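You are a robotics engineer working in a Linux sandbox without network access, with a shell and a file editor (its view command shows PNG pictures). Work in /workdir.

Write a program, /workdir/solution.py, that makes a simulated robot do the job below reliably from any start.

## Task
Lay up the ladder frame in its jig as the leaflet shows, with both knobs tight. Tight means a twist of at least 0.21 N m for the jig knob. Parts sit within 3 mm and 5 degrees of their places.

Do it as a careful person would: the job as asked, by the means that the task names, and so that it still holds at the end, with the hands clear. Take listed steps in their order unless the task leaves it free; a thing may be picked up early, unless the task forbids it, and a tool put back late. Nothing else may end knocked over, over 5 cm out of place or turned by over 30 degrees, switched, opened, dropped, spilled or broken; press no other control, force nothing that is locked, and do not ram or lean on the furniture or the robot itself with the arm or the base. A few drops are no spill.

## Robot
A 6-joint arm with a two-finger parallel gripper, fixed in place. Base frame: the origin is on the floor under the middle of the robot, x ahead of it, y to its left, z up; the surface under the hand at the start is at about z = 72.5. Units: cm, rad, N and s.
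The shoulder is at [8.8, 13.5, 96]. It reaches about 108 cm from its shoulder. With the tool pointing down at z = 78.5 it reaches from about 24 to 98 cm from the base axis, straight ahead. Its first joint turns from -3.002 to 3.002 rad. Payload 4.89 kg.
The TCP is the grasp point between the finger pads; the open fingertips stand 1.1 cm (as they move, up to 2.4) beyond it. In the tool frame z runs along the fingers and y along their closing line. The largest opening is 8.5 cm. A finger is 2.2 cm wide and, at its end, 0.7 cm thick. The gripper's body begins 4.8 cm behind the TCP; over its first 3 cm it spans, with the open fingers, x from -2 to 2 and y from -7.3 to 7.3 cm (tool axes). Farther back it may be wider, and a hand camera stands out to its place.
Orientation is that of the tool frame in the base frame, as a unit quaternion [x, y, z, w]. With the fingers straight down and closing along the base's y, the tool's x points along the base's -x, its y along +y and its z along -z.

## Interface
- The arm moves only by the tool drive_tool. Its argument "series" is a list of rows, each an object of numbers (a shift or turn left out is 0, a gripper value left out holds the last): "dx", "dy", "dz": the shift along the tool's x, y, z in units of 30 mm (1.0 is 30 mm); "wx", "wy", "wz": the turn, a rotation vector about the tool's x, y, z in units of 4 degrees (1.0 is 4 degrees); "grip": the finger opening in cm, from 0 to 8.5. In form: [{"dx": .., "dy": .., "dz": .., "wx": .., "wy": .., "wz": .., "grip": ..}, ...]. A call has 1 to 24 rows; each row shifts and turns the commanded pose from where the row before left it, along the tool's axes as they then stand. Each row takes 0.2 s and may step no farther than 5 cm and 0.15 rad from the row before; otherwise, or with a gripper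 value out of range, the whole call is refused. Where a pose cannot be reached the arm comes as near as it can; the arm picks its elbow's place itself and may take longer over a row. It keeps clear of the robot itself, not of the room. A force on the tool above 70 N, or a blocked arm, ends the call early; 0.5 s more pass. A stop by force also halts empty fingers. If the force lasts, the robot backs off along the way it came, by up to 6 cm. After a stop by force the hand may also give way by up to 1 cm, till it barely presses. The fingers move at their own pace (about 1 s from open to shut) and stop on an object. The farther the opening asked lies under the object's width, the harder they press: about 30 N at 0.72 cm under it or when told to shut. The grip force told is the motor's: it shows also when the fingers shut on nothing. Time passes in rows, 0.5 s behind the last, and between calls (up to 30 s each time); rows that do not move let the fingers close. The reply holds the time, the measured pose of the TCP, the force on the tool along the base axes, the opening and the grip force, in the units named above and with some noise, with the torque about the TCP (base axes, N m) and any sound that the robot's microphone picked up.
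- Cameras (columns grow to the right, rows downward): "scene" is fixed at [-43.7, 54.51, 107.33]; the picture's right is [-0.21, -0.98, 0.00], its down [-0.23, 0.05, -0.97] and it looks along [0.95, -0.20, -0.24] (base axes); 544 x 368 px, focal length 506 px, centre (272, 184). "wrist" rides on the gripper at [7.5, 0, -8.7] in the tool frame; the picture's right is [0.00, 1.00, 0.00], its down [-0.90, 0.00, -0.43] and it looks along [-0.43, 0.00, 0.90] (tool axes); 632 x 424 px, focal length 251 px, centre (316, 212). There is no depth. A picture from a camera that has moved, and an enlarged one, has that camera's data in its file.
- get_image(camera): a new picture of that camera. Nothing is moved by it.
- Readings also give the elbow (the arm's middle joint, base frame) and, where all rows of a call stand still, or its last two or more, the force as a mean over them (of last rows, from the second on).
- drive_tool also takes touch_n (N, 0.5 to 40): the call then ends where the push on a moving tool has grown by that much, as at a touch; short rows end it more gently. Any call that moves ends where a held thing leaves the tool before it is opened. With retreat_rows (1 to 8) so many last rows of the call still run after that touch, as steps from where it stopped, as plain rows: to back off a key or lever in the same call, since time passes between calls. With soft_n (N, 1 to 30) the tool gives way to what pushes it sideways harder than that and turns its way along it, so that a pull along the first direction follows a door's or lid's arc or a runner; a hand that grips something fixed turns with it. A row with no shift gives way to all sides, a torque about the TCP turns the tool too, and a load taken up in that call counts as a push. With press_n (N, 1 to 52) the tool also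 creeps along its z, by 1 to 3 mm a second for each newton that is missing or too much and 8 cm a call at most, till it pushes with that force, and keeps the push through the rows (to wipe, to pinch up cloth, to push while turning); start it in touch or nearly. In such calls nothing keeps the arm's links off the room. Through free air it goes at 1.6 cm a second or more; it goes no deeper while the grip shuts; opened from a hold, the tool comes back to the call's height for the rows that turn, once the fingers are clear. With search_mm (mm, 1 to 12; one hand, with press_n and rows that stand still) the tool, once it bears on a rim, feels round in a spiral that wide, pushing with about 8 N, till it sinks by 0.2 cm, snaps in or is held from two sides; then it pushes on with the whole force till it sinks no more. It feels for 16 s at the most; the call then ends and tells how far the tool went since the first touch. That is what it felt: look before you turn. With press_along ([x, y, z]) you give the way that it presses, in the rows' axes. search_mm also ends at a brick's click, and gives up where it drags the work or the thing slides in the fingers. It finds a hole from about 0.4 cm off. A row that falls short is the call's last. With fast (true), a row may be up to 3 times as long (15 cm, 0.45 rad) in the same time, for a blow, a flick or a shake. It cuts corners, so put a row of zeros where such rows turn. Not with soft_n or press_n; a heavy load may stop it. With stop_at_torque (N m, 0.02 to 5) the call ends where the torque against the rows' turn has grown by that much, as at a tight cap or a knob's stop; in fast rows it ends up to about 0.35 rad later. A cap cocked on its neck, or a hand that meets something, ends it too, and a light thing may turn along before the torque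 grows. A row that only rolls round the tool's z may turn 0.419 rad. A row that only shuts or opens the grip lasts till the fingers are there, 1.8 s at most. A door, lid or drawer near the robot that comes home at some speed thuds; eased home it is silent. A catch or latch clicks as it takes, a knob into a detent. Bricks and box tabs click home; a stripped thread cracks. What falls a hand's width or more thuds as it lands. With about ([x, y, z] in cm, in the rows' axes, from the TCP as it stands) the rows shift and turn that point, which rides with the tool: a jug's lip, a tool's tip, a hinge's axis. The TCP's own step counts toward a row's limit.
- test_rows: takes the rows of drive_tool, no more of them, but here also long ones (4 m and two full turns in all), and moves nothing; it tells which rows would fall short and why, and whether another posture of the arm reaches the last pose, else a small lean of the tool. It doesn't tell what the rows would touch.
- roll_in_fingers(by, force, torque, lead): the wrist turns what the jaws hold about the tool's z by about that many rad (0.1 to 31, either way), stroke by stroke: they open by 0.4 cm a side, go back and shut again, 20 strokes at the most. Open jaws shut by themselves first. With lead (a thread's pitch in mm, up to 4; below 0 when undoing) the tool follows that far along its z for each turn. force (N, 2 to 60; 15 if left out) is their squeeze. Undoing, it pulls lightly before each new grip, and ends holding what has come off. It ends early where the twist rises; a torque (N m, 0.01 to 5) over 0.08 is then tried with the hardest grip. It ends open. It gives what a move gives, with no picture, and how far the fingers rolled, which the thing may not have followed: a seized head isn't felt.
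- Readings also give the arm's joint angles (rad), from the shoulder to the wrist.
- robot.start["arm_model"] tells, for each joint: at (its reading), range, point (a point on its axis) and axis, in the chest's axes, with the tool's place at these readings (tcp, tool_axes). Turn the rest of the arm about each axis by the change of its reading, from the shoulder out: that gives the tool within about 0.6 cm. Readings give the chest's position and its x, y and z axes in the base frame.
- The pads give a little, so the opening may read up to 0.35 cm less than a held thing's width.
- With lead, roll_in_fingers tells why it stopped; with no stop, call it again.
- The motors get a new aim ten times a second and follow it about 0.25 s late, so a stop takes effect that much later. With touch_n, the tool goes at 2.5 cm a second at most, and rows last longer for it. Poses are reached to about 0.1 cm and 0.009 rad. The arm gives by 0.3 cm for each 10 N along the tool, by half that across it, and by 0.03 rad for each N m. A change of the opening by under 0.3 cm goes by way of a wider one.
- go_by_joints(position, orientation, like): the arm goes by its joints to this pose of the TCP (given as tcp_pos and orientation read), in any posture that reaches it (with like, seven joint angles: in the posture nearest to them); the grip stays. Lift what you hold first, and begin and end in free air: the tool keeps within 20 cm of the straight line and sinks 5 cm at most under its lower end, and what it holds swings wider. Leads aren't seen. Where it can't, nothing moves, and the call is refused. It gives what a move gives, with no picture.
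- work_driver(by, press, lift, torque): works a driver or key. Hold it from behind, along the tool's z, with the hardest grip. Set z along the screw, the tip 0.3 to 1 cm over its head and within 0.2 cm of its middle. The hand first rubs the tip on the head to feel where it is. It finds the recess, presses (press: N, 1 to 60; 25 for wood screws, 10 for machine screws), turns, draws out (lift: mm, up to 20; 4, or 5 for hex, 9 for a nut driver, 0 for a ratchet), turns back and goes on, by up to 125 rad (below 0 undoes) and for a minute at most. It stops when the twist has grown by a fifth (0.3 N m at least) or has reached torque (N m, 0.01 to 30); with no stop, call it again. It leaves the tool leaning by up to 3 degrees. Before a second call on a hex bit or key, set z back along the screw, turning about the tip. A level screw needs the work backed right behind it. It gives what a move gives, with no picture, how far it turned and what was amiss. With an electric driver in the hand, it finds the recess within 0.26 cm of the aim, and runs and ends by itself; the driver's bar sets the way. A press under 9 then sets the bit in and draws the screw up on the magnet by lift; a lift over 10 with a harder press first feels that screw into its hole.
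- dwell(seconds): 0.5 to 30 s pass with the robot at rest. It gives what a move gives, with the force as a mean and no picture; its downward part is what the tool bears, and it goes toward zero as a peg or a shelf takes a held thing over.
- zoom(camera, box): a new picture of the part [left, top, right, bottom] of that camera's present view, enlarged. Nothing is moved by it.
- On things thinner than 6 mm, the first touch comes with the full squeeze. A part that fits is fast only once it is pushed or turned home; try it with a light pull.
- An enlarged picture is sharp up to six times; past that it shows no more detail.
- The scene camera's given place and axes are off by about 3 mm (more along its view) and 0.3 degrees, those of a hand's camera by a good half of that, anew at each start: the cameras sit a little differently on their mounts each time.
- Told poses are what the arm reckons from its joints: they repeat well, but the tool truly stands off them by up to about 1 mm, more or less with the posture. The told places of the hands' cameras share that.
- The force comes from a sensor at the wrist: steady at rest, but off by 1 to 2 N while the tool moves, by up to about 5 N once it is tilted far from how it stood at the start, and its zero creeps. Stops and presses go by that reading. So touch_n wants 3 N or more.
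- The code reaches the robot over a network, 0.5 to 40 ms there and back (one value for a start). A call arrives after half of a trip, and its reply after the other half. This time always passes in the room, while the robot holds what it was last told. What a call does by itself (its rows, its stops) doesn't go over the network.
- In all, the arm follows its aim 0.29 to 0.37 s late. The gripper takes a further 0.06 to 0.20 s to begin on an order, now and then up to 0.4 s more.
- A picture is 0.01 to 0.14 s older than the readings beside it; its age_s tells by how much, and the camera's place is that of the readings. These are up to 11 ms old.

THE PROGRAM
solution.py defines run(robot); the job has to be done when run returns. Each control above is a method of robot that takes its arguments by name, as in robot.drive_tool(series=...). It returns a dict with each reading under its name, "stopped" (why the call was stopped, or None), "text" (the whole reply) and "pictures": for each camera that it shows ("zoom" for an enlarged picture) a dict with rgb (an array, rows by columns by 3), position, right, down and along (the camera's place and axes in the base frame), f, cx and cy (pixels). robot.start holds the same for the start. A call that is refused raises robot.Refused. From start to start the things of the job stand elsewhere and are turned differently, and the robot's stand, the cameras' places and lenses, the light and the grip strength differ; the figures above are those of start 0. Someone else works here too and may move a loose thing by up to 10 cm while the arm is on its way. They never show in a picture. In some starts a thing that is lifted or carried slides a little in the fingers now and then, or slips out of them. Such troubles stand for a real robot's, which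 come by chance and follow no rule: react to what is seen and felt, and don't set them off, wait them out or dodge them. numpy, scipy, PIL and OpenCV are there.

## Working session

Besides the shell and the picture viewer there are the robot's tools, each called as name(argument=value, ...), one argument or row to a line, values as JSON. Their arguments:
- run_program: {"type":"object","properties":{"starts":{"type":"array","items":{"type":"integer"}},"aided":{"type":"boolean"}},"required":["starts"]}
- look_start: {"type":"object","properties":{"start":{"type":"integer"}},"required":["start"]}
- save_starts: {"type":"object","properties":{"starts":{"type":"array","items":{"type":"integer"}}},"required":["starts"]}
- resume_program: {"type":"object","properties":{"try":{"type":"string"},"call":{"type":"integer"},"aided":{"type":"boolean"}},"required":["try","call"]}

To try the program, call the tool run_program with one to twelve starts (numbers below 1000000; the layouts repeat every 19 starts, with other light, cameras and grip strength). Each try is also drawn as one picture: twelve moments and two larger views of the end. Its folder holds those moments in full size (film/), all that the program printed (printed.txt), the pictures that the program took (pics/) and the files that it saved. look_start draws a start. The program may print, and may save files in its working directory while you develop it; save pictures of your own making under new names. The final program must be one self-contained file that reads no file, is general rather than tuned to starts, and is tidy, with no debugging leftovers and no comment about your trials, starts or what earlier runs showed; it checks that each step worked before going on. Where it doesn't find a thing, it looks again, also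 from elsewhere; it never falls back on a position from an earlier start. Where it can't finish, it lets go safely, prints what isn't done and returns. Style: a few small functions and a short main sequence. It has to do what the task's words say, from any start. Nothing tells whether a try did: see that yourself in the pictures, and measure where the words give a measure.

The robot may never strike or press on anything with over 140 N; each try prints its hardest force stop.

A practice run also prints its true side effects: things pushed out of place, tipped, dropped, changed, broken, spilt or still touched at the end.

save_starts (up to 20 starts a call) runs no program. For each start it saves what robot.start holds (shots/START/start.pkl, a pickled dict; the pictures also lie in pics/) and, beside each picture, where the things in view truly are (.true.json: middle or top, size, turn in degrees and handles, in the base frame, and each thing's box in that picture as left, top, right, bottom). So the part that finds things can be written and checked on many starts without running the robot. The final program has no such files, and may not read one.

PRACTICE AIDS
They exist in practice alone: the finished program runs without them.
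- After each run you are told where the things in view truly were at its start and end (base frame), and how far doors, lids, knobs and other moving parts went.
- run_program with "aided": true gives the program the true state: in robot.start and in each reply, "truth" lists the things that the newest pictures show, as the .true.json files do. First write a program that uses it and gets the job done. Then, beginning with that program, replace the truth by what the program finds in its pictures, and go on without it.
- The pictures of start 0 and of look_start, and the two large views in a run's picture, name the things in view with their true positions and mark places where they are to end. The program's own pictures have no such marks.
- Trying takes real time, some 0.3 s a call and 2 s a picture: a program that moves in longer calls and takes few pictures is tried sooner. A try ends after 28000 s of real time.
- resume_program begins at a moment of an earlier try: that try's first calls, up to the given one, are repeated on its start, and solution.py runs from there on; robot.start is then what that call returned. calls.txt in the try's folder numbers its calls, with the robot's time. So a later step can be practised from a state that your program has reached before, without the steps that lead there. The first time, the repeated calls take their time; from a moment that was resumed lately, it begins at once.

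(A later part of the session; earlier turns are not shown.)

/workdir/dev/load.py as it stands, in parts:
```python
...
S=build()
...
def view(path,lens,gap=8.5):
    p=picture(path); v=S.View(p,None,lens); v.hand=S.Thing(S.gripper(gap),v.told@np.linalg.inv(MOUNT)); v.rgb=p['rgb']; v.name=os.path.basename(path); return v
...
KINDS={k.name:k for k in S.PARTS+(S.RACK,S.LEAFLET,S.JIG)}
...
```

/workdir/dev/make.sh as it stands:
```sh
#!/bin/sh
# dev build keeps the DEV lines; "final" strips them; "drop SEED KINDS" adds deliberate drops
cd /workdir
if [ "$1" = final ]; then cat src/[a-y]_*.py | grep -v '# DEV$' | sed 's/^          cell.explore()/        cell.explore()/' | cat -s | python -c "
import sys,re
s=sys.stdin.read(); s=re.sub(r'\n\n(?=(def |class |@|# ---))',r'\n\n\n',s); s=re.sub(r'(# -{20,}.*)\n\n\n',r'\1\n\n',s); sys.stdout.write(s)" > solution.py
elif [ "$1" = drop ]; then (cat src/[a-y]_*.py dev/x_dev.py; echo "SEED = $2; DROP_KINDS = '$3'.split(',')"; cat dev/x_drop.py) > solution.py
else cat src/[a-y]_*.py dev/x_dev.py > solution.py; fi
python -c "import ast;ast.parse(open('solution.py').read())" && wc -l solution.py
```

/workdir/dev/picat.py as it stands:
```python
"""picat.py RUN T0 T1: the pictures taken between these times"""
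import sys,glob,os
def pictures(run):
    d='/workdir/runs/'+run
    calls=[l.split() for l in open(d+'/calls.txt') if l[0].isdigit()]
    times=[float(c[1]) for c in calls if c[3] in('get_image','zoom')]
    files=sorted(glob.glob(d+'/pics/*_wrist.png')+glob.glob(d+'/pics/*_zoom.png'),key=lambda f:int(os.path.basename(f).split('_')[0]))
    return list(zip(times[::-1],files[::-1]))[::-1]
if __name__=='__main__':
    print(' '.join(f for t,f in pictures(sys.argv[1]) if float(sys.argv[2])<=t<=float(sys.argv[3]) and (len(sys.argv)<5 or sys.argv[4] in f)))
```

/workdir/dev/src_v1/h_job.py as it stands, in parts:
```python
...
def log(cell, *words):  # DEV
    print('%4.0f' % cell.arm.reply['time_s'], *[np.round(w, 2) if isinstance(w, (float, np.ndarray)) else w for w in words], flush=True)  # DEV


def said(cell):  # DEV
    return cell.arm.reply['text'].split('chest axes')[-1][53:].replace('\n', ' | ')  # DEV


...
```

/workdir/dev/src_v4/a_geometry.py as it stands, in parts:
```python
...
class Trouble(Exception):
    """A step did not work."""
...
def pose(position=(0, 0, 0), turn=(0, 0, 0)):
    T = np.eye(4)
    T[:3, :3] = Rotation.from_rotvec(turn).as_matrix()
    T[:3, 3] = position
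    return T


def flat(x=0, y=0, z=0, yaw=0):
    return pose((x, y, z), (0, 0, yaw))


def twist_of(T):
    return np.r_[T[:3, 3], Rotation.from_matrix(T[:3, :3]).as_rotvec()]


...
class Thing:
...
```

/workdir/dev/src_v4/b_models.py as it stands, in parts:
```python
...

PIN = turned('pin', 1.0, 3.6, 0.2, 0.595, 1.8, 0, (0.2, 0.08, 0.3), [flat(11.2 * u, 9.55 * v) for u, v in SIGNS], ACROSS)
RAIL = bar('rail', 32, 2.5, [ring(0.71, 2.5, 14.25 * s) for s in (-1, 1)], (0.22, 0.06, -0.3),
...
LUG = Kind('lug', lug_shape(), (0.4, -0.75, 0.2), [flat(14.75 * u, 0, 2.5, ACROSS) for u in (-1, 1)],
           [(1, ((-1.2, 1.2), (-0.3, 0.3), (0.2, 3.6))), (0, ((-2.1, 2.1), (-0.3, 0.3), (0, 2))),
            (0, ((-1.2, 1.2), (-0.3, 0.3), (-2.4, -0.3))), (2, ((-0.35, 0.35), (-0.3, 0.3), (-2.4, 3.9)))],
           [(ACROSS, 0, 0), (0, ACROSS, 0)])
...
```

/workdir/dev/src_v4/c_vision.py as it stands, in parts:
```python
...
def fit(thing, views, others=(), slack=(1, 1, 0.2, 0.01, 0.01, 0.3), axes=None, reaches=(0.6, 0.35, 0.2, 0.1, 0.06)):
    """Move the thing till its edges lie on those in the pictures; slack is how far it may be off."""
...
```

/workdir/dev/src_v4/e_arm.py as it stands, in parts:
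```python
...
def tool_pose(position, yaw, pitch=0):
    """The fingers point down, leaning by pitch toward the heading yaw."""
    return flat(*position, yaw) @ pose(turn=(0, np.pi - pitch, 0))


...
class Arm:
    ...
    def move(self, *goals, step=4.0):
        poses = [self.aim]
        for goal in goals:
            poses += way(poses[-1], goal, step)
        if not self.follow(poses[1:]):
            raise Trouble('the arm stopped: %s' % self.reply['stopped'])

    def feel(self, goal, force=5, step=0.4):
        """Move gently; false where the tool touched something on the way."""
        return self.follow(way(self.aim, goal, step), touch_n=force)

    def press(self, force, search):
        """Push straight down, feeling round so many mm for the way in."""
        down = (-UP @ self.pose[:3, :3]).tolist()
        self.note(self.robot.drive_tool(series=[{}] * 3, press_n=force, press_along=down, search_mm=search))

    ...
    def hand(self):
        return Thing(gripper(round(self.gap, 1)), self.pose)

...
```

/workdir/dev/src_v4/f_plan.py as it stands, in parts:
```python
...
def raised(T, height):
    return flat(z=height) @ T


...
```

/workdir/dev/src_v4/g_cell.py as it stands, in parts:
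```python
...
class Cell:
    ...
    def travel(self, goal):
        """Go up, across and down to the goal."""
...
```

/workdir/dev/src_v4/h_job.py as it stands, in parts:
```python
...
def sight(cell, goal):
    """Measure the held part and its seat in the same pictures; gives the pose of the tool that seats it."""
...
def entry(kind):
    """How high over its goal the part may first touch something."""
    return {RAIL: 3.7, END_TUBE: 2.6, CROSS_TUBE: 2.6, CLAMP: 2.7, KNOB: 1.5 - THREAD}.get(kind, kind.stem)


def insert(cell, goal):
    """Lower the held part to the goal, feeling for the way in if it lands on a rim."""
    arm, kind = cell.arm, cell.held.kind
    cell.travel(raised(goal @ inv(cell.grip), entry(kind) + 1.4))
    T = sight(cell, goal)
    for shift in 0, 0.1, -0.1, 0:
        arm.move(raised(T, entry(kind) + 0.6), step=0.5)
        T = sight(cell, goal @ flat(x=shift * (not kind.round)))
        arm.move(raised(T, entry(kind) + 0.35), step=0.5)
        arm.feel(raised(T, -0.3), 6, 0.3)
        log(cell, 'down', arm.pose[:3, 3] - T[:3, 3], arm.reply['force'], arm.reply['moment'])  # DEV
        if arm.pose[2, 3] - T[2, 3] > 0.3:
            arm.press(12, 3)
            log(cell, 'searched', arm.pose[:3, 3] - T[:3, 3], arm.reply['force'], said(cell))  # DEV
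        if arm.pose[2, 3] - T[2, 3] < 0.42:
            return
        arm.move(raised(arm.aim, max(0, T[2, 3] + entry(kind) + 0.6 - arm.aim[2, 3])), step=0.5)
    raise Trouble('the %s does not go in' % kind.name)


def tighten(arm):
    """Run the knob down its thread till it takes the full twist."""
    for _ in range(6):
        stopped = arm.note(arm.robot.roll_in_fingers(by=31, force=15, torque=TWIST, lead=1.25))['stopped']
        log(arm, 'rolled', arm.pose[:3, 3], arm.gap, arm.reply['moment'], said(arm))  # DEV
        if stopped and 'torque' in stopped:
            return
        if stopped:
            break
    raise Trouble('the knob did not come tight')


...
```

```bash
cd /workdir; ls runs/034_start430/*.pkl runs/033_start421/*.pkl runs/033_start417/*.pkl runs/034_start434/*.pkl| tr '\n' ' '; cat runs/034_start430/pics/431_wrist.json; cat runs/033_start421/pics/419_wrist.json; grep -n "^ 626 down" -B7 -A10 runs/033_start417/log.txt | cut -c1-200;  grep -n "^ 700 down" -B7 -A10 runs/034_start434/log.txt | cut -c1-200; cat dev/resume.py
```

```text
runs/033_start417/search_0314.6.pkl runs/033_start417/search_0342.3.pkl runs/033_start417/state_0047.0.pkl runs/033_start417/state_0104.3.pkl runs/033_start417/state_0130.3.pkl runs/033_start417/state_0154.9.pkl runs/033_start417/state_0183.2.pkl runs/033_start417/state_0222.2.pkl runs/033_start417/state_0258.8.pkl runs/033_start417/state_0288.1.pkl runs/033_start417/state_0378.7.pkl runs/033_start417/state_0413.0.pkl runs/033_start417/state_0452.1.pkl runs/033_start417/state_0486.2.pkl runs/033_start417/state_0520.4.pkl runs/033_start417/state_0575.3.pkl runs/033_start417/state_0605.2.pkl runs/033_start417/state_0654.2.pkl runs/033_start417/state_0683.8.pkl runs/033_start417/state_0712.4.pkl runs/033_start417/state_0907.4.pkl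 runs/033_start421/search_0407.9.pkl runs/033_start421/search_0593.4.pkl runs/033_start421/state_0047.7.pkl runs/033_start421/state_0103.7.pkl runs/033_start421/state_0132.1.pkl runs/033_start421/state_0158.0.pkl runs/033_start421/state_0186.7.pkl runs/033_start421/state_0219.1.pkl runs/033_start421/state_0253.5.pkl runs/033_start421/state_0282.1.pkl runs/033_start421/state_0316.4.pkl runs/033_start421/state_0349.1.pkl runs/033_start421/state_0377.8.pkl runs/033_start421/state_0445.4.pkl runs/033_start421/state_0475.0.pkl runs/033_start421/state_0503.2.pkl runs/033_start421/state_0627.7.pkl runs/033_start421/state_0655.4.pkl runs/033_start421/state_0688.6.pkl runs/033_start421/state_0746.2.pkl runs/033_start421/state_0949.7.pkl runs/034_start430/search_0667.6.pkl runs/034_start430/search_0719.8.pkl runs/034_start430/state_0080.8.pkl runs/034_start430/state_0117.1.pkl runs/034_start430/state_0145.9.pkl runs/034_start430/state_0174.7.pkl runs/034_start430/state_0203.5.pkl runs/034_start430/state_0237.8.pkl runs/034_start430/state_0274.2.pkl runs/034_start430/state_0304.5.pkl runs/034_start430/state_0339.6.pkl runs/034_start430/state_0376.6.pkl runs/034_start430/state_0406.1.pkl runs/034_start430/state_0439.2.pkl runs/034_start430/state_0473.2.pkl runs/034_start430/state_0505.2.pkl runs/034_start430/state_0540.8.pkl runs/034_start430/state_0809.9.pkl runs/034_start430/state_0840.1.pkl runs/034_start430/state_0870.9.pkl runs/034_start430/state_1073.2.pkl runs/034_start434/search_0138.3.pkl runs/034_start434/search_0227.6.pkl runs/034_start434/search_0387.3.pkl runs/034_start434/search_1225.9.pkl runs/034_start434/state_0080.5.pkl runs/034_start434/state_0113.4.pkl runs/034_start434/state_0175.3.pkl runs/034_start434/state_0204.7.pkl runs/034_start434/state_0262.3.pkl runs/034_start434/state_0295.2.pkl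 runs/034_start434/state_0328.3.pkl runs/034_start434/state_0360.2.pkl runs/034_start434/state_0425.3.pkl runs/034_start434/state_0455.1.pkl runs/034_start434/state_0512.8.pkl runs/034_start434/state_0540.2.pkl runs/034_start434/state_0588.1.pkl runs/034_start434/state_0633.0.pkl runs/034_start434/state_0665.2.pkl runs/034_start434/state_0708.8.pkl runs/034_start434/state_0740.3.pkl runs/034_start434/state_0787.5.pkl runs/034_start434/state_0990.5.pkl {"position": [63.83, 28.74, 95.52], "right": [-0.7116, 0.7024, 0.0134], "down": [0.6411, 0.6415, 0.4213], "along": [0.2874, 0.3085, -0.9068], "f": 251.2, "cx": 316.0, "cy": 212.0, "age_s": 0.034}{"position": [42.69, 42.43, 94.67], "right": [-0.7081, 0.706, -0.0059], "down": [0.6354, 0.641, 0.4307], "along": [0.3078, 0.3012, -0.9025], "f": 251.2, "cx": 316.0, "cy": 212.0, "age_s": 0.025}133- 605 PLACED lug 0.85 0.14 [ 0.   -0.01  0.04  0.    0.   -0.01]
134- 610 seen lug 0.75 [-0. -0. -0.  0. -0. -0.] grasp 0.15 0.6 [29.67  9.95  3.89  0.08  3.14 -0.  ]
135- 617 grip 0.6 23.7 [-0.03  0.    0.04 -0.   -0.   -0.  ] [-1.1, 0.8, 0.4] [-0.06, -0.12, -0.02]
136- 622 in hand 0.63 0.77 [ 0.46  0.01  0.42  0.02  0.01 -0.  ] 0.6 [-0.5, 0.2, -0.3] [-0.05, -0.08, -0.01]
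137- 622 host 0.9 [ 0.07  0.01 -0.01]
138- 624 in hand 0.76 0.76 [-0.09  0.03 -0.03  0.    0.    0.  ] 0.6 [-0.5, -0.8, 2.7] [0.0, -0.02, -0.02]
139- 624 host 0.89 [ 0.    0.   -0.02]
140: 626 down [0.1  0.07 3.19] [-0.5, 0.0, 0.9] [-0.04, -0.1, -0.02]
141- 643 searched [-0.13 -0.14  3.01] [0.0, -0.4, 6.8] 
142- 645 in hand 0.68 0.81 [-0.16  0.02  0.65  0.   -0.08 -0.  ] 0.6 [-2.7, -1.7, 7.1] [-0.19, 0.05, -0.01]
143- 645 host 0.88 [ 0.01  0.06 -0.01]
144- 648 down [ 0.04 -0.02  0.07] [-0.9, 1.1, 0.6] [-0.16, -0.14, 0.01]
145- 654 PLACED lug 0.79 0.49 [ 0.03  0.1  -0.11  0.01 -0.   -0.01]
146- 659 seen clamp 0.94 [ 0.01  0.04 -0.   -0.   -0.   -0.  ] grasp 0.28 2.5 [-11.46 -17.56  -0.97  -0.27  -3.13  -0.  ]
147- 666 grip 2.47 23.8 [-0.1  -0.05  0.    0.   -0.    0.  ] [-0.5, 0.1, 1.3] [0.1, 0.01, -0.04]
148- 672 in hand 0.87 0.87 [ 0.08 -0.01  0.04 -0.    0.    0.  ] 2.47 [-0.7, -0.3, -0.8] [0.04, -0.09, -0.01]
149- 672 host 0.87 [ 0.03 -0.03 -0.01]
150- 673 in hand 0.87 0.87 [ 0.01  0.02  0.    0.    0.   -0.  ] 2.47 [-0.5, 0.0, -0.8] [0.0, -0.05, 0.01]
135- 683 host 0.88 [-0.02 -0.01 -0.01]
136- 684 in hand 0.76 0.76 [ 0.   -0.02 -0.   -0.   -0.   -0.  ] 0.59 [0.2, -0.7, -0.4] [0.1, 0.04, 0.0]
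137- 684 host 0.9 [ 0.02 -0.   -0.02]
138- 688 down [-0.04  0.    0.41] [0.2, -0.5, 0.4] [0.1, -0.03, 0.0]
139- 695 searched [-0.33 -0.4   0.46] [0.9, 0.1, 1.0]  | stopped in row 3: it sank and bears again, or is held from two sides; the commanded pose is now the measured one
140- 698 in hand 0.77 0.77 [ 0.05  0.02  0.02  0.   -0.    0.  ] 0.59 [-0.2, -0.7, -0.9] [0.1, -0.04, 0.0]
141- 698 host 0.87 [-0.09 -0.14 -0.02]
142: 700 down [ 0.01 -0.06  2.69] [-0.7, -0.5, -0.2] [0.07, 0.01, 0.0]
143- 703 searched [ 0.03 -0.08  0.4 ] [0.2, -0.4, 1.2]  | stopped in row 3: it sank and bears again, or is held from two sides; the commanded pose is now the measured one
144- 709 PLACED lug 0.76 0.51 [-0.12 -0.1   0.01 -0.    0.    0.  ]
145- 714 seen clamp 0.94 [ 0.01  0.01 -0.   -0.   -0.    0.  ] grasp 0.25 2.5 [ 11.   -17.33  -0.97  -0.     3.14  -0.  ]
146- 721 grip 2.5 27.5 [-0.04 -0.03 -0.1   0.    0.    0.  ] [0.1, -0.6, 0.4] [0.07, 0.01, 0.03]
147- 727 in hand 0.88 0.88 [ 0.07  0.11  0.03  0.   -0.01 -0.  ] 2.5 [0.4, -0.6, -1.5] [0.1, 0.07, 0.01]
148- 727 host 0.85 [-0.02 -0.02  0.01]
149- 728 in hand 0.89 0.89 [ 0.03 -0.06  0.01 -0.   -0.    0.  ] 2.5 [0.0, -0.3, -1.3] [0.05, 0.0, 0.0]
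150- 728 host 0.83 [-0.02 -0.05  0.01]
151- 733 down [0.05 0.02 0.03] [-0.6, -1.0, -0.2] [0.19, -0.1, 0.01]
152- 740 PLACED clamp 0.9 0.38 [ 0.08 -0.01 -0.08 -0.   -0.01  0.  ]
"""usage: resume.py TRY TIME  -> builds solution.py with the state saved last before TIME and prints the call to resume from"""
import sys,glob,pickle,os
d='/workdir/runs/'+sys.argv[1]; t=float(sys.argv[2])
files=sorted(glob.glob(d+'/**/state_*.pkl',recursive=True),key=os.path.basename)
f=[x for x in files if float(x[-10:-4])<=t][-1]; t=float(f[-10:-4])
os.system('sh /workdir/dev/make.sh '+' '.join(repr(a) for a in sys.argv[3:]))
s=open('/workdir/solution.py').read().replace('STATE = None','STATE = %r'%(pickle.load(open(f,'rb')),))
open('/workdir/solution.py','w').write(s)
calls=[l.split() for l in open(d+'/calls.txt') if l[0].isdigit()]
print('state',t,'call',[c for c in calls if abs(float(c[1])-t)<.11 and c[3] not in('get_image','zoom')][-1])
```

```bash
cd /workdir; cat > /tmp/t80.py <<'E'
import sys; sys.path.insert(0,'/workdir/dev')
from load import *
from picat import pictures
import pickle,glob
for run,t in (('034_start430',527),('034_start430',559),('033_start421',524),('033_start417',622),('034_start434',683)):
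    d='/workdir/runs/'+run
    f=[x for x in sorted(glob.glob(d+'/state_*.pkl')) if float(x[-10:-4])<=t][-1]
    st=pickle.load(open(f,'rb')); lens=np.array(st[0])
    things=[S.Thing(KINDS[n].shape,np.array(T),KINDS[n],1.0) for n,T,s in st[1] if n!='lug']
    fs=[f for tt,f in pictures(run) if t-1.2<=tt<=t+.6][:2]
    w=view(fs[0],lens,0.6); z=view(fs[1],lens,0.6); z.hand=w.hand
    H=w.hand.pose; grip=np.linalg.inv(S.tool_pose((0,0,4.49),0))
    print(run,t,[os.path.basename(f) for f in fs])
    for shift in np.arange(-0.25,1.8,0.25):
        g=S.Thing(S.LUG.shape,H@S.flat(z=shift)@grip,S.LUG)
        S.fit(g,[w,z],things,(0.04,0.06,0.08,0.01,0.02,0.01),H,reaches=(0.2,0.12,0.08,0.06))
        print('  %.2f %.3f'%(shift,g.score),S.twist_of(np.linalg.inv(H)@g.pose@np.linalg.inv(grip)))
E
OMP_NUM_THREADS=1 python /tmp/t80.py
```

```text
034_start430 527 ['403_wrist.png', '404_zoom.png']
  -0.25 0.752 [ 0.034  0.005 -0.244  0.006 -0.006  0.004]
  0.00 0.739 [ 0.029  0.01  -0.001  0.007 -0.005  0.003]
  0.25 0.735 [ 0.013  0.013  0.237  0.008 -0.002  0.003]
  0.50 0.712 [-0.092  0.015  0.441  0.009  0.017  0.002]
  0.75 0.652 [ 0.026  0.013  0.752  0.009 -0.004  0.002]
  1.00 0.669 [ 0.01   0.002  0.993  0.011 -0.002  0.007]
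  1.25 0.739 [ 0.033  0.005  1.279  0.012 -0.003  0.001]
  1.50 0.753 [ 0.01   0.002  1.5    0.013 -0.001 -0.002]
  1.75 0.730 [-0.027 -0.01   1.727  0.012  0.003 -0.003]
034_start430 559 ['428_wrist.png', '429_zoom.png']
  -0.25 0.622 [-0.005 -0.003 -0.242  0.002  0.001 -0.001]
  0.00 0.640 [-0.011 -0.003  0.004  0.002  0.002 -0.001]
  0.25 0.644 [ 0.012 -0.003  0.268  0.002 -0.002 -0.001]
  0.50 0.711 [-0.032  0.004  0.479  0.008  0.007  0.003]
  0.75 0.732 [-0.003  0.004  0.755  0.009  0.003  0.003]
  1.00 0.848 [ 0.061  0.005  1.048  0.01  -0.006  0.003]
  1.25 0.838 [-0.017  0.005  1.211  0.01   0.002  0.003]
  1.50 0.783 [-0.005  0.003  1.477  0.01   0.002  0.003]
  1.75 0.689 [-0.014 -0.002  1.729  0.002  0.002 -0.001]
033_start421 524 ['416_wrist.png', '417_zoom.png']
  -0.25 0.682 [-0.003 -0.003 -0.231  0.     0.002 -0.   ]
  0.00 0.791 [ 0.071 -0.003  0.057 -0.    -0.01  -0.   ]
  0.25 0.795 [-0.017 -0.002  0.231 -0.     0.002 -0.   ]
  0.50 0.761 [-0.107 -0.001  0.434 -0.     0.018 -0.   ]
  0.75 0.656 [ 0.003 -0.001  0.748  0.     0.    -0.001]
  1.00 0.616 [-0.004  0.001  0.986  0.001  0.001 -0.   ]
  1.25 0.712 [ 0.015  0.001  1.275  0.001  0.002 -0.   ]
  1.50 0.682 [-0.001  0.     1.489  0.002 -0.    -0.   ]
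  1.75 0.672 [-0.002 -0.002  1.74   0.001 -0.    -0.   ]
033_start417 622 ['474_wrist.png', '475_zoom.png']
  -0.25 0.613 [ 0.003 -0.003 -0.242 -0.002 -0.     0.   ]
  0.00 0.620 [ 0.005 -0.     0.009 -0.001 -0.     0.   ]
  0.25 0.635 [-0.009  0.     0.256 -0.001  0.002  0.001]
  0.50 0.625 [-0.014  0.     0.493 -0.001  0.003  0.001]
  0.75 0.630 [-0.019  0.     0.743 -0.002  0.005  0.001]
  1.00 0.775 [ 0.053  0.001  1.059 -0.002 -0.005  0.001]
  1.25 0.769 [-0.025  0.003  1.219 -0.001  0.004  0.001]
  1.50 0.695 [ 0.001  0.006  1.49  -0.001  0.     0.001]
  1.75 0.673 [ 0.002  0.008  1.739 -0.    -0.001  0.001]
034_start434 683 ['481_wrist.png', '482_zoom.png']
  -0.25 0.727 [-0.006  0.001 -0.2    0.001  0.006 -0.001]
  0.00 0.761 [ 0.052 -0.001  0.032  0.001 -0.01  -0.001]
  0.25 0.770 [-0.04  -0.005  0.213  0.     0.004 -0.001]
  0.50 0.663 [-0.088 -0.007  0.454  0.     0.015 -0.   ]
  0.75 0.609 [-0.014 -0.011  0.749 -0.001  0.002 -0.   ]
  1.00 0.631 [-0.005 -0.01   1.006 -0.     0.002 -0.001]
  1.25 0.679 [ 0.02  -0.01   1.269 -0.    -0.002 -0.   ]
  1.50 0.669 [-0.019 -0.012  1.485  0.     0.001 -0.001]
  1.75 0.600 [ 0.002 -0.015  1.748 -0.    -0.001 -0.001]
```

```bash
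cd /workdir; python - <<'E'
p='src/h_job.py'; s=open(p).read()
old=s[s.index('def insert(cell, goal):'):s.index('def tighten(arm):')]
new='''def insert(cell, goal):
    """Lower the held part to the goal, feeling for the way in if it lands on a rim.
    A lug is seen edge-on and may hang lower than it seems to; an early touch tells by how much."""
    arm, kind = cell.arm, cell.held.kind
    play = 0.8 if kind is LUG else 0.3
    cell.travel(raised(goal @ inv(cell.grip), entry(kind) + 1.4))
    T = sight(cell, goal)
    for shift in 0, 0.1, -0.1, 0:
        arm.move(raised(T, entry(kind) + 0.6), step=0.5)
        T = sight(cell, goal @ flat(x=shift * (not kind.round)))
        arm.move(raised(T, entry(kind) + 0.35), step=0.5)
        arm.feel(raised(T, -0.3), 6, 0.3)
        log(cell, 'down', arm.pose[:3, 3] - T[:3, 3], arm.reply['force'], arm.reply['moment'])  # DEV
        early = arm.pose[2, 3] - T[2, 3] - entry(kind)
        if kind is LUG and early > 0.25:
            cell.grip, T = inv(arm.pose) @ raised(arm.pose @ cell.grip, -early), raised(T, early)
        elif arm.pose[2, 3] - T[2, 3] > play:
            arm.press(12, 3)
            log(cell, 'searched', arm.pose[:3, 3] - T[:3, 3], arm.reply['force'], said(cell))  # DEV
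        if arm.pose[2, 3] - T[2, 3] < play + 0.12:
            return
        arm.move(raised(arm.aim, max(0, T[2, 3] + entry(kind) + 0.6 - arm.aim[2, 3])), step=0.5)
    raise Trouble('the %s does not go in' % kind.name)


'''
open(p,'w').write(s.replace(old,new))
E
sed -i 's/^PIN = turned/\nPIN = turned/' src/b_models.py; grep -n -B4 "^PIN = " src/b_models.py | cat -A | cut -c1-60
python - <<'E'
s=open('/workdir/dev/make.sh').read()
s=s.replace("(?=(def |class |@|# ---))","(?=(def |class |@|# ---|PIN = ))")
open('/workdir/dev/make.sh','w').write(s)
E
python dev/resume.py 034_start430 545
```

```text
99-    return Shape([plate, box((-1.2, 1.2), (-0.3, 0.3), (-
100-$
101-$
102-$
103:PIN = turned('pin', 1.0, 3.6, 0.2, 0.595, 1.8, 0, (0.2, 
1561 solution.py
state 540.8 call ['375', '540.8', 's', 'drive_tool']
```

resume_program(
  try="034_start430",
  call=375,
)

```text
start 430: the program ran to its end; ended at 1122 s after 165 calls; force stops 0; side effects: none; picture: runs/035_start430/film.png
truly, at the start (base frame, cm): jig pin middle [62.6, 15.1, 75.2], turned -42.0 degrees; flanged bush middle [90.7, 7.9, 74.3], turned 163.0 degrees; jig pin middle [56.9, 27.1, 75.2], turned 123.0 degrees; flanged bush middle [64.6, 7.9, 74.3], turned 58.0 degrees; jig pin middle [46.2, 27.9, 75.2], turned 13.0 degrees; flanged bush middle [65.4, 60.4, 74.3], turned -45.0 degrees; jig pin middle [94.7, 31.6, 75.2], turned -61.0 degrees; flanged bush middle [89.5, 33.2, 75.0], turned -52.0 degrees; side rail middle [41.7, 61.6, 73.7], turned 47.0 degrees; slotted end tube middle [24.4, 71.1, 73.7], turned 71.0 degrees; lifting lug middle [82.1, 29.4, 76.2], turned -41.0 degrees; bridge clamp middle [39.6, 39.4, 73.1], turned -50.0 degrees; side rail middle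 [36.0, 65.3, 73.7], turned 50.0 degrees; slotted end tube middle [32.4, 85.4, 73.7], turned -72.0 degrees; lifting lug middle [85.0, 32.8, 76.2], turned -41.0 degrees; bridge clamp middle [53.9, 24.2, 73.1], turned -45.0 degrees
truly, at the end (base frame, cm): jig pin middle [59.5, 29.5, 77.0], turned -29.0 degrees; flanged bush middle [73.6, 39.2, 78.1], turned -143.0 degrees; jig pin middle [57.2, 58.9, 77.0], turned 149.0 degrees; flanged bush middle [63.2, 29.0, 78.1], turned 84.0 degrees; jig pin middle [43.6, 45.3, 77.0], turned 26.0 degrees; flanged bush middle [43.1, 49.2, 78.1], turned -8.0 degrees; jig pin middle [73.0, 43.1, 77.0], turned -47.0 degrees; flanged bush middle [53.5, 59.4, 78.1], turned -53.0 degrees; side rail middle [63.6, 49.3, 77.3], turned -45.0 degrees; slotted end tube middle [47.8, 54.6, 77.3], turned 45.0 degrees; lifting lug middle [47.8, 54.6, 79.3], turned 46.0 degrees; bridge clamp middle [53.1, 49.4, 79.2], turned 45.0 degrees; side rail middle [53.1, 39.1, 77.3], turned -45.0 degrees; slotted end tube middle [68.8, 33.7, 77.3], turned -135.0 degrees; lifting lug middle [68.7, 33.8, 79.3], turned 46.0 degrees; bridge clamp middle [63.5, 38.9, 79.2], turned 45.0 degrees
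Trying again: the part slipped out of the fingers.
Trying again: the part slipped out of the fingers.
The frame is laid up and clamped.
sim time 1122.3
```

```bash
cd /workdir; cut -c1-200 runs/035_start430/log.txt | head -50
```

```text
 541 missing [] [58.23 44.21 76.06  0.   -0.   -0.78] [-0.14 -0.06 -0.1  -0.   -0.   -0.  ]
 546 seen lug 0.78 [ 0.   -0.02 -0.    0.    0.   -0.01] grasp 0.13 0.6 [26.89 10.85  3.89 -0.13  3.14  0.  ]
 553 grip 0.59 35.8 [-0.02 -0.02  0.02 -0.   -0.   -0.  ] [0.3, -1.1, -0.2] [0.11, 0.05, 0.01]
 558 in hand 0.66 0.83 [ 0.18  0.04  0.84  0.01 -0.01  0.01] 0.59 [0.4, -1.0, -1.1] [0.16, 0.06, 0.01]
 558 host 0.9 [-0.04  0.01 -0.01]
 560 in hand 0.82 0.82 [ 0.02 -0.01  0.01 -0.    0.    0.  ] 0.59 [0.7, -0.8, -1.5] [0.13, 0.1, -0.01]
 560 host 0.89 [-0.05  0.   -0.01]
 562 down [0.04 0.06 2.72] [0.7, -0.9, 0.1] [0.16, 0.05, 0.0]
 564 in hand 0.84 0.84 [-0.12 -0.01 -0.05  0.    0.    0.  ] 0.59 [0.5, -1.0, -0.8] [0.15, 0.06, -0.01]
 564 host 0.89 [-0.03 -0.01 -0.01]
 568 down [0.   0.   0.04] [0.4, -0.6, 0.2] [0.08, 0.02, 0.01]
 574 PLACED lug 0.87 0.33 [-0.05  0.02  0.08 -0.    0.    0.01]
 579 seen clamp 0.95 [-0.01 -0.01 -0.   -0.    0.   -0.  ] grasp 0.25 2.5 [ 10.98 -17.32  -0.97   0.    -3.14   0.  ]
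 588 grip 2.49 35.5 [ 0.04 -0.03 -0.02  0.    0.    0.  ] [1.0, -1.5, 0.3] [0.27, 0.18, 0.0]
 590 TROUBLE the part slipped out of the fingers 0.0 [53.66 24.2  76.33]  | stopped in row 1: the held thing left the tool; the commanded pose is now the measured one
 602 match clamp 0.95 [ 10.95 -17.4   -3.59  -0.     0.     0.  ]
 617 seen clamp 0.95 [ 0.01  0.01 -0.   -0.    0.    0.  ] grasp 0.25 2.5 [ 10.95 -17.4   -0.96   0.    -3.14   0.  ]
 625 grip 2.49 35.9 [-0.02  0.06  0.13 -0.   -0.   -0.  ] [0.1, -1.7, 1.9] [0.27, 0.18, 0.02]
 629 TROUBLE the part slipped out of the fingers 0.0 [53.36 33.77 84.74]  | stopped in row 11: the held thing left the tool; the commanded pose is now the measured one
 639 match clamp 0.92 [  8.1  -15.13  -3.59  -0.     0.     0.21]
 655 seen clamp 0.95 [-0.    0.01 -0.   -0.   -0.    0.  ] grasp 0.67 2.5 [ -9.5  -16.65  -0.83  -0.14  -2.99  -0.01]
 663 grip 2.49 35.8 [-0.02  0.1  -0.01 -0.   -0.    0.  ] [0.1, -1.8, 0.6] [0.18, 0.08, -0.01]
 668 in hand 0.88 0.88 [ 0.04  0.02  0.02  0.   -0.   -0.  ] 2.49 [0.3, -0.8, -0.5] [0.14, 0.02, -0.02]
 668 host 0.88 [-0.01 -0.04 -0.04]
 670 in hand 0.87 0.87 [ 0.04  0.    0.02  0.   -0.    0.  ] 2.49 [0.7, -0.8, -0.9] [0.13, 0.09, -0.03]
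 670 host 0.89 [-0.02 -0.07 -0.03]
 674 down [0.   0.03 0.01] [0.6, -0.7, 1.0] [0.15, 0.12, -0.06]
 680 PLACED clamp 0.91 0.2 [0.03 0.01 0.04 0.   0.02 0.  ]
 686 seen clamp 0.94 [-0.04  0.01 -0.    0.    0.   -0.  ] grasp 1.88 2.5 [  6.64 -15.44  -0.93   0.33  -3.12   0.  ]
 694 grip 2.49 35.4 [-0.01  0.03  0.07  0.    0.01  0.  ] [0.8, -0.9, 0.5] [0.14, 0.16, 0.0]
 700 in hand 0.91 0.91 [-0.06  0.03 -0.03  0.   -0.   -0.  ] 2.49 [0.7, -0.5, -1.3] [0.06, 0.11, -0.01]
 700 host 0.86 [-0.01  0.01 -0.02]
 701 in hand 0.92 0.92 [ 0.01 -0.    0.   -0.   -0.    0.  ] 2.49 [0.8, -0.8, -1.6] [0.11, 0.11, 0.0]
 701 host 0.85 [-0.04  0.   -0.03]
 705 down [-0.05 -0.    0.  ] [0.4, -1.4, 2.3] [-0.02, 0.25, -0.01]
 712 PLACED clamp 0.89 0.43 [-0.05  0.06 -0.1  -0.   -0.01 -0.  ]
 716 seen knob 0.85 [-0.03 -0.03  0.    0.   -0.   -0.  ] grasp 0.15 3.17 [40.45 -5.76 -0.59  1.21 -2.9   0.  ]
 723 grip 3.19 35.8 [-0.02  0.05  0.02  0.    0.    0.01] [0.7, -1.0, 0.1] [0.14, 0.1, 0.0]
 732 in hand 0.75 0.75 [ 0.02  0.02  0.01  0.   -0.   -0.  ] 3.08 [0.8, -1.1, 0.0] [0.17, 0.1, 0.0]
 732 host 0.83 [-0.01 -0.01 -0.04]
 734 in hand 0.75 0.75 [-0.02  0.   -0.01 -0.   -0.    0.  ] 3.08 [1.2, -0.9, -0.4] [0.12, 0.18, 0.01]
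 734 host 0.83 [-0.01 -0.03 -0.02]
 736 down [-0.02 -0.    0.03] [1.0, -1.2, 0.6] [0.17, 0.08, 0.0]
 804 rolled [53.04 49.42 83.12] 4.73 [0.14, 0.14, -0.01]  | fingers rolled: 18.326 | strokes: 7
 872 rolled [53.02 49.31 82.89] 4.73 [0.16, 0.05, -0.01]  | fingers rolled: 15.708 | strokes: 6
 908 rolled [53.02 49.4  82.85] 4.59 [0.17, 0.07, -0.01]  | fingers rolled: 3.944 | strokes: 4 | stopped: the twist at the wrist rose to the torque asked for
 913 PLACED knob 0.84 0.23 [-0.01 -0.05  0.05  0.01  0.01  0.  ]
 919 seen knob 0.88 [-0.01 -0.04  0.    0.    0.    0.02] grasp 0.15 3.17 [ 41.31 -13.35  -0.59  -1.14   2.93  -0.  ]
 925 grip 3.16 36.2 [ 0.   -0.03 -0.11  0.    0.   -0.  ] [0.1, -1.2, 2.6] [0.17, 0.11, 0.0]
 935 in hand 0.76 0.76 [ 0.09  0.04  0.04  0.   -0.    0.  ] 3.16 [0.9, -1.0, -0.8] [0.16, 0.12, -0.01]
```

```bash
cd /workdir; sh dev/make.sh final; python /tmp/lint.py; grep -n "DEV\|STATE\|pickle\|open(" solution.py; diff solution.py dev/final_v4.py; cp solution.py dev/final_v5.py; cp -r src dev/src_v5
```

```text
1497 solution.py
unused def run
unused const _
long __init__ 25
['log(']
275d274
< 
1288,1289c1287
<     """Lower the held part to the goal, feeling for the way in if it lands on a rim.
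<     A lug is seen edge-on and may hang lower than it seems to; an early touch tells by how much."""
---
>     """Lower the held part to the goal, feeling for the way in if it lands on a rim."""
1291d1288
<     play = 0.8 if kind is LUG else 0.3
1299,1302c1296
<         early = arm.pose[2, 3] - T[2, 3] - entry(kind)
<         if kind is LUG and early > 0.25:
<             cell.grip, T = inv(arm.pose) @ raised(arm.pose @ cell.grip, -early), raised(T, early)
<         elif arm.pose[2, 3] - T[2, 3] > play:
---
>         if arm.pose[2, 3] - T[2, 3] > 0.3:
1304c1298
<         if arm.pose[2, 3] - T[2, 3] < play + 0.12:
---
>         if arm.pose[2, 3] - T[2, 3] < 0.42:
```

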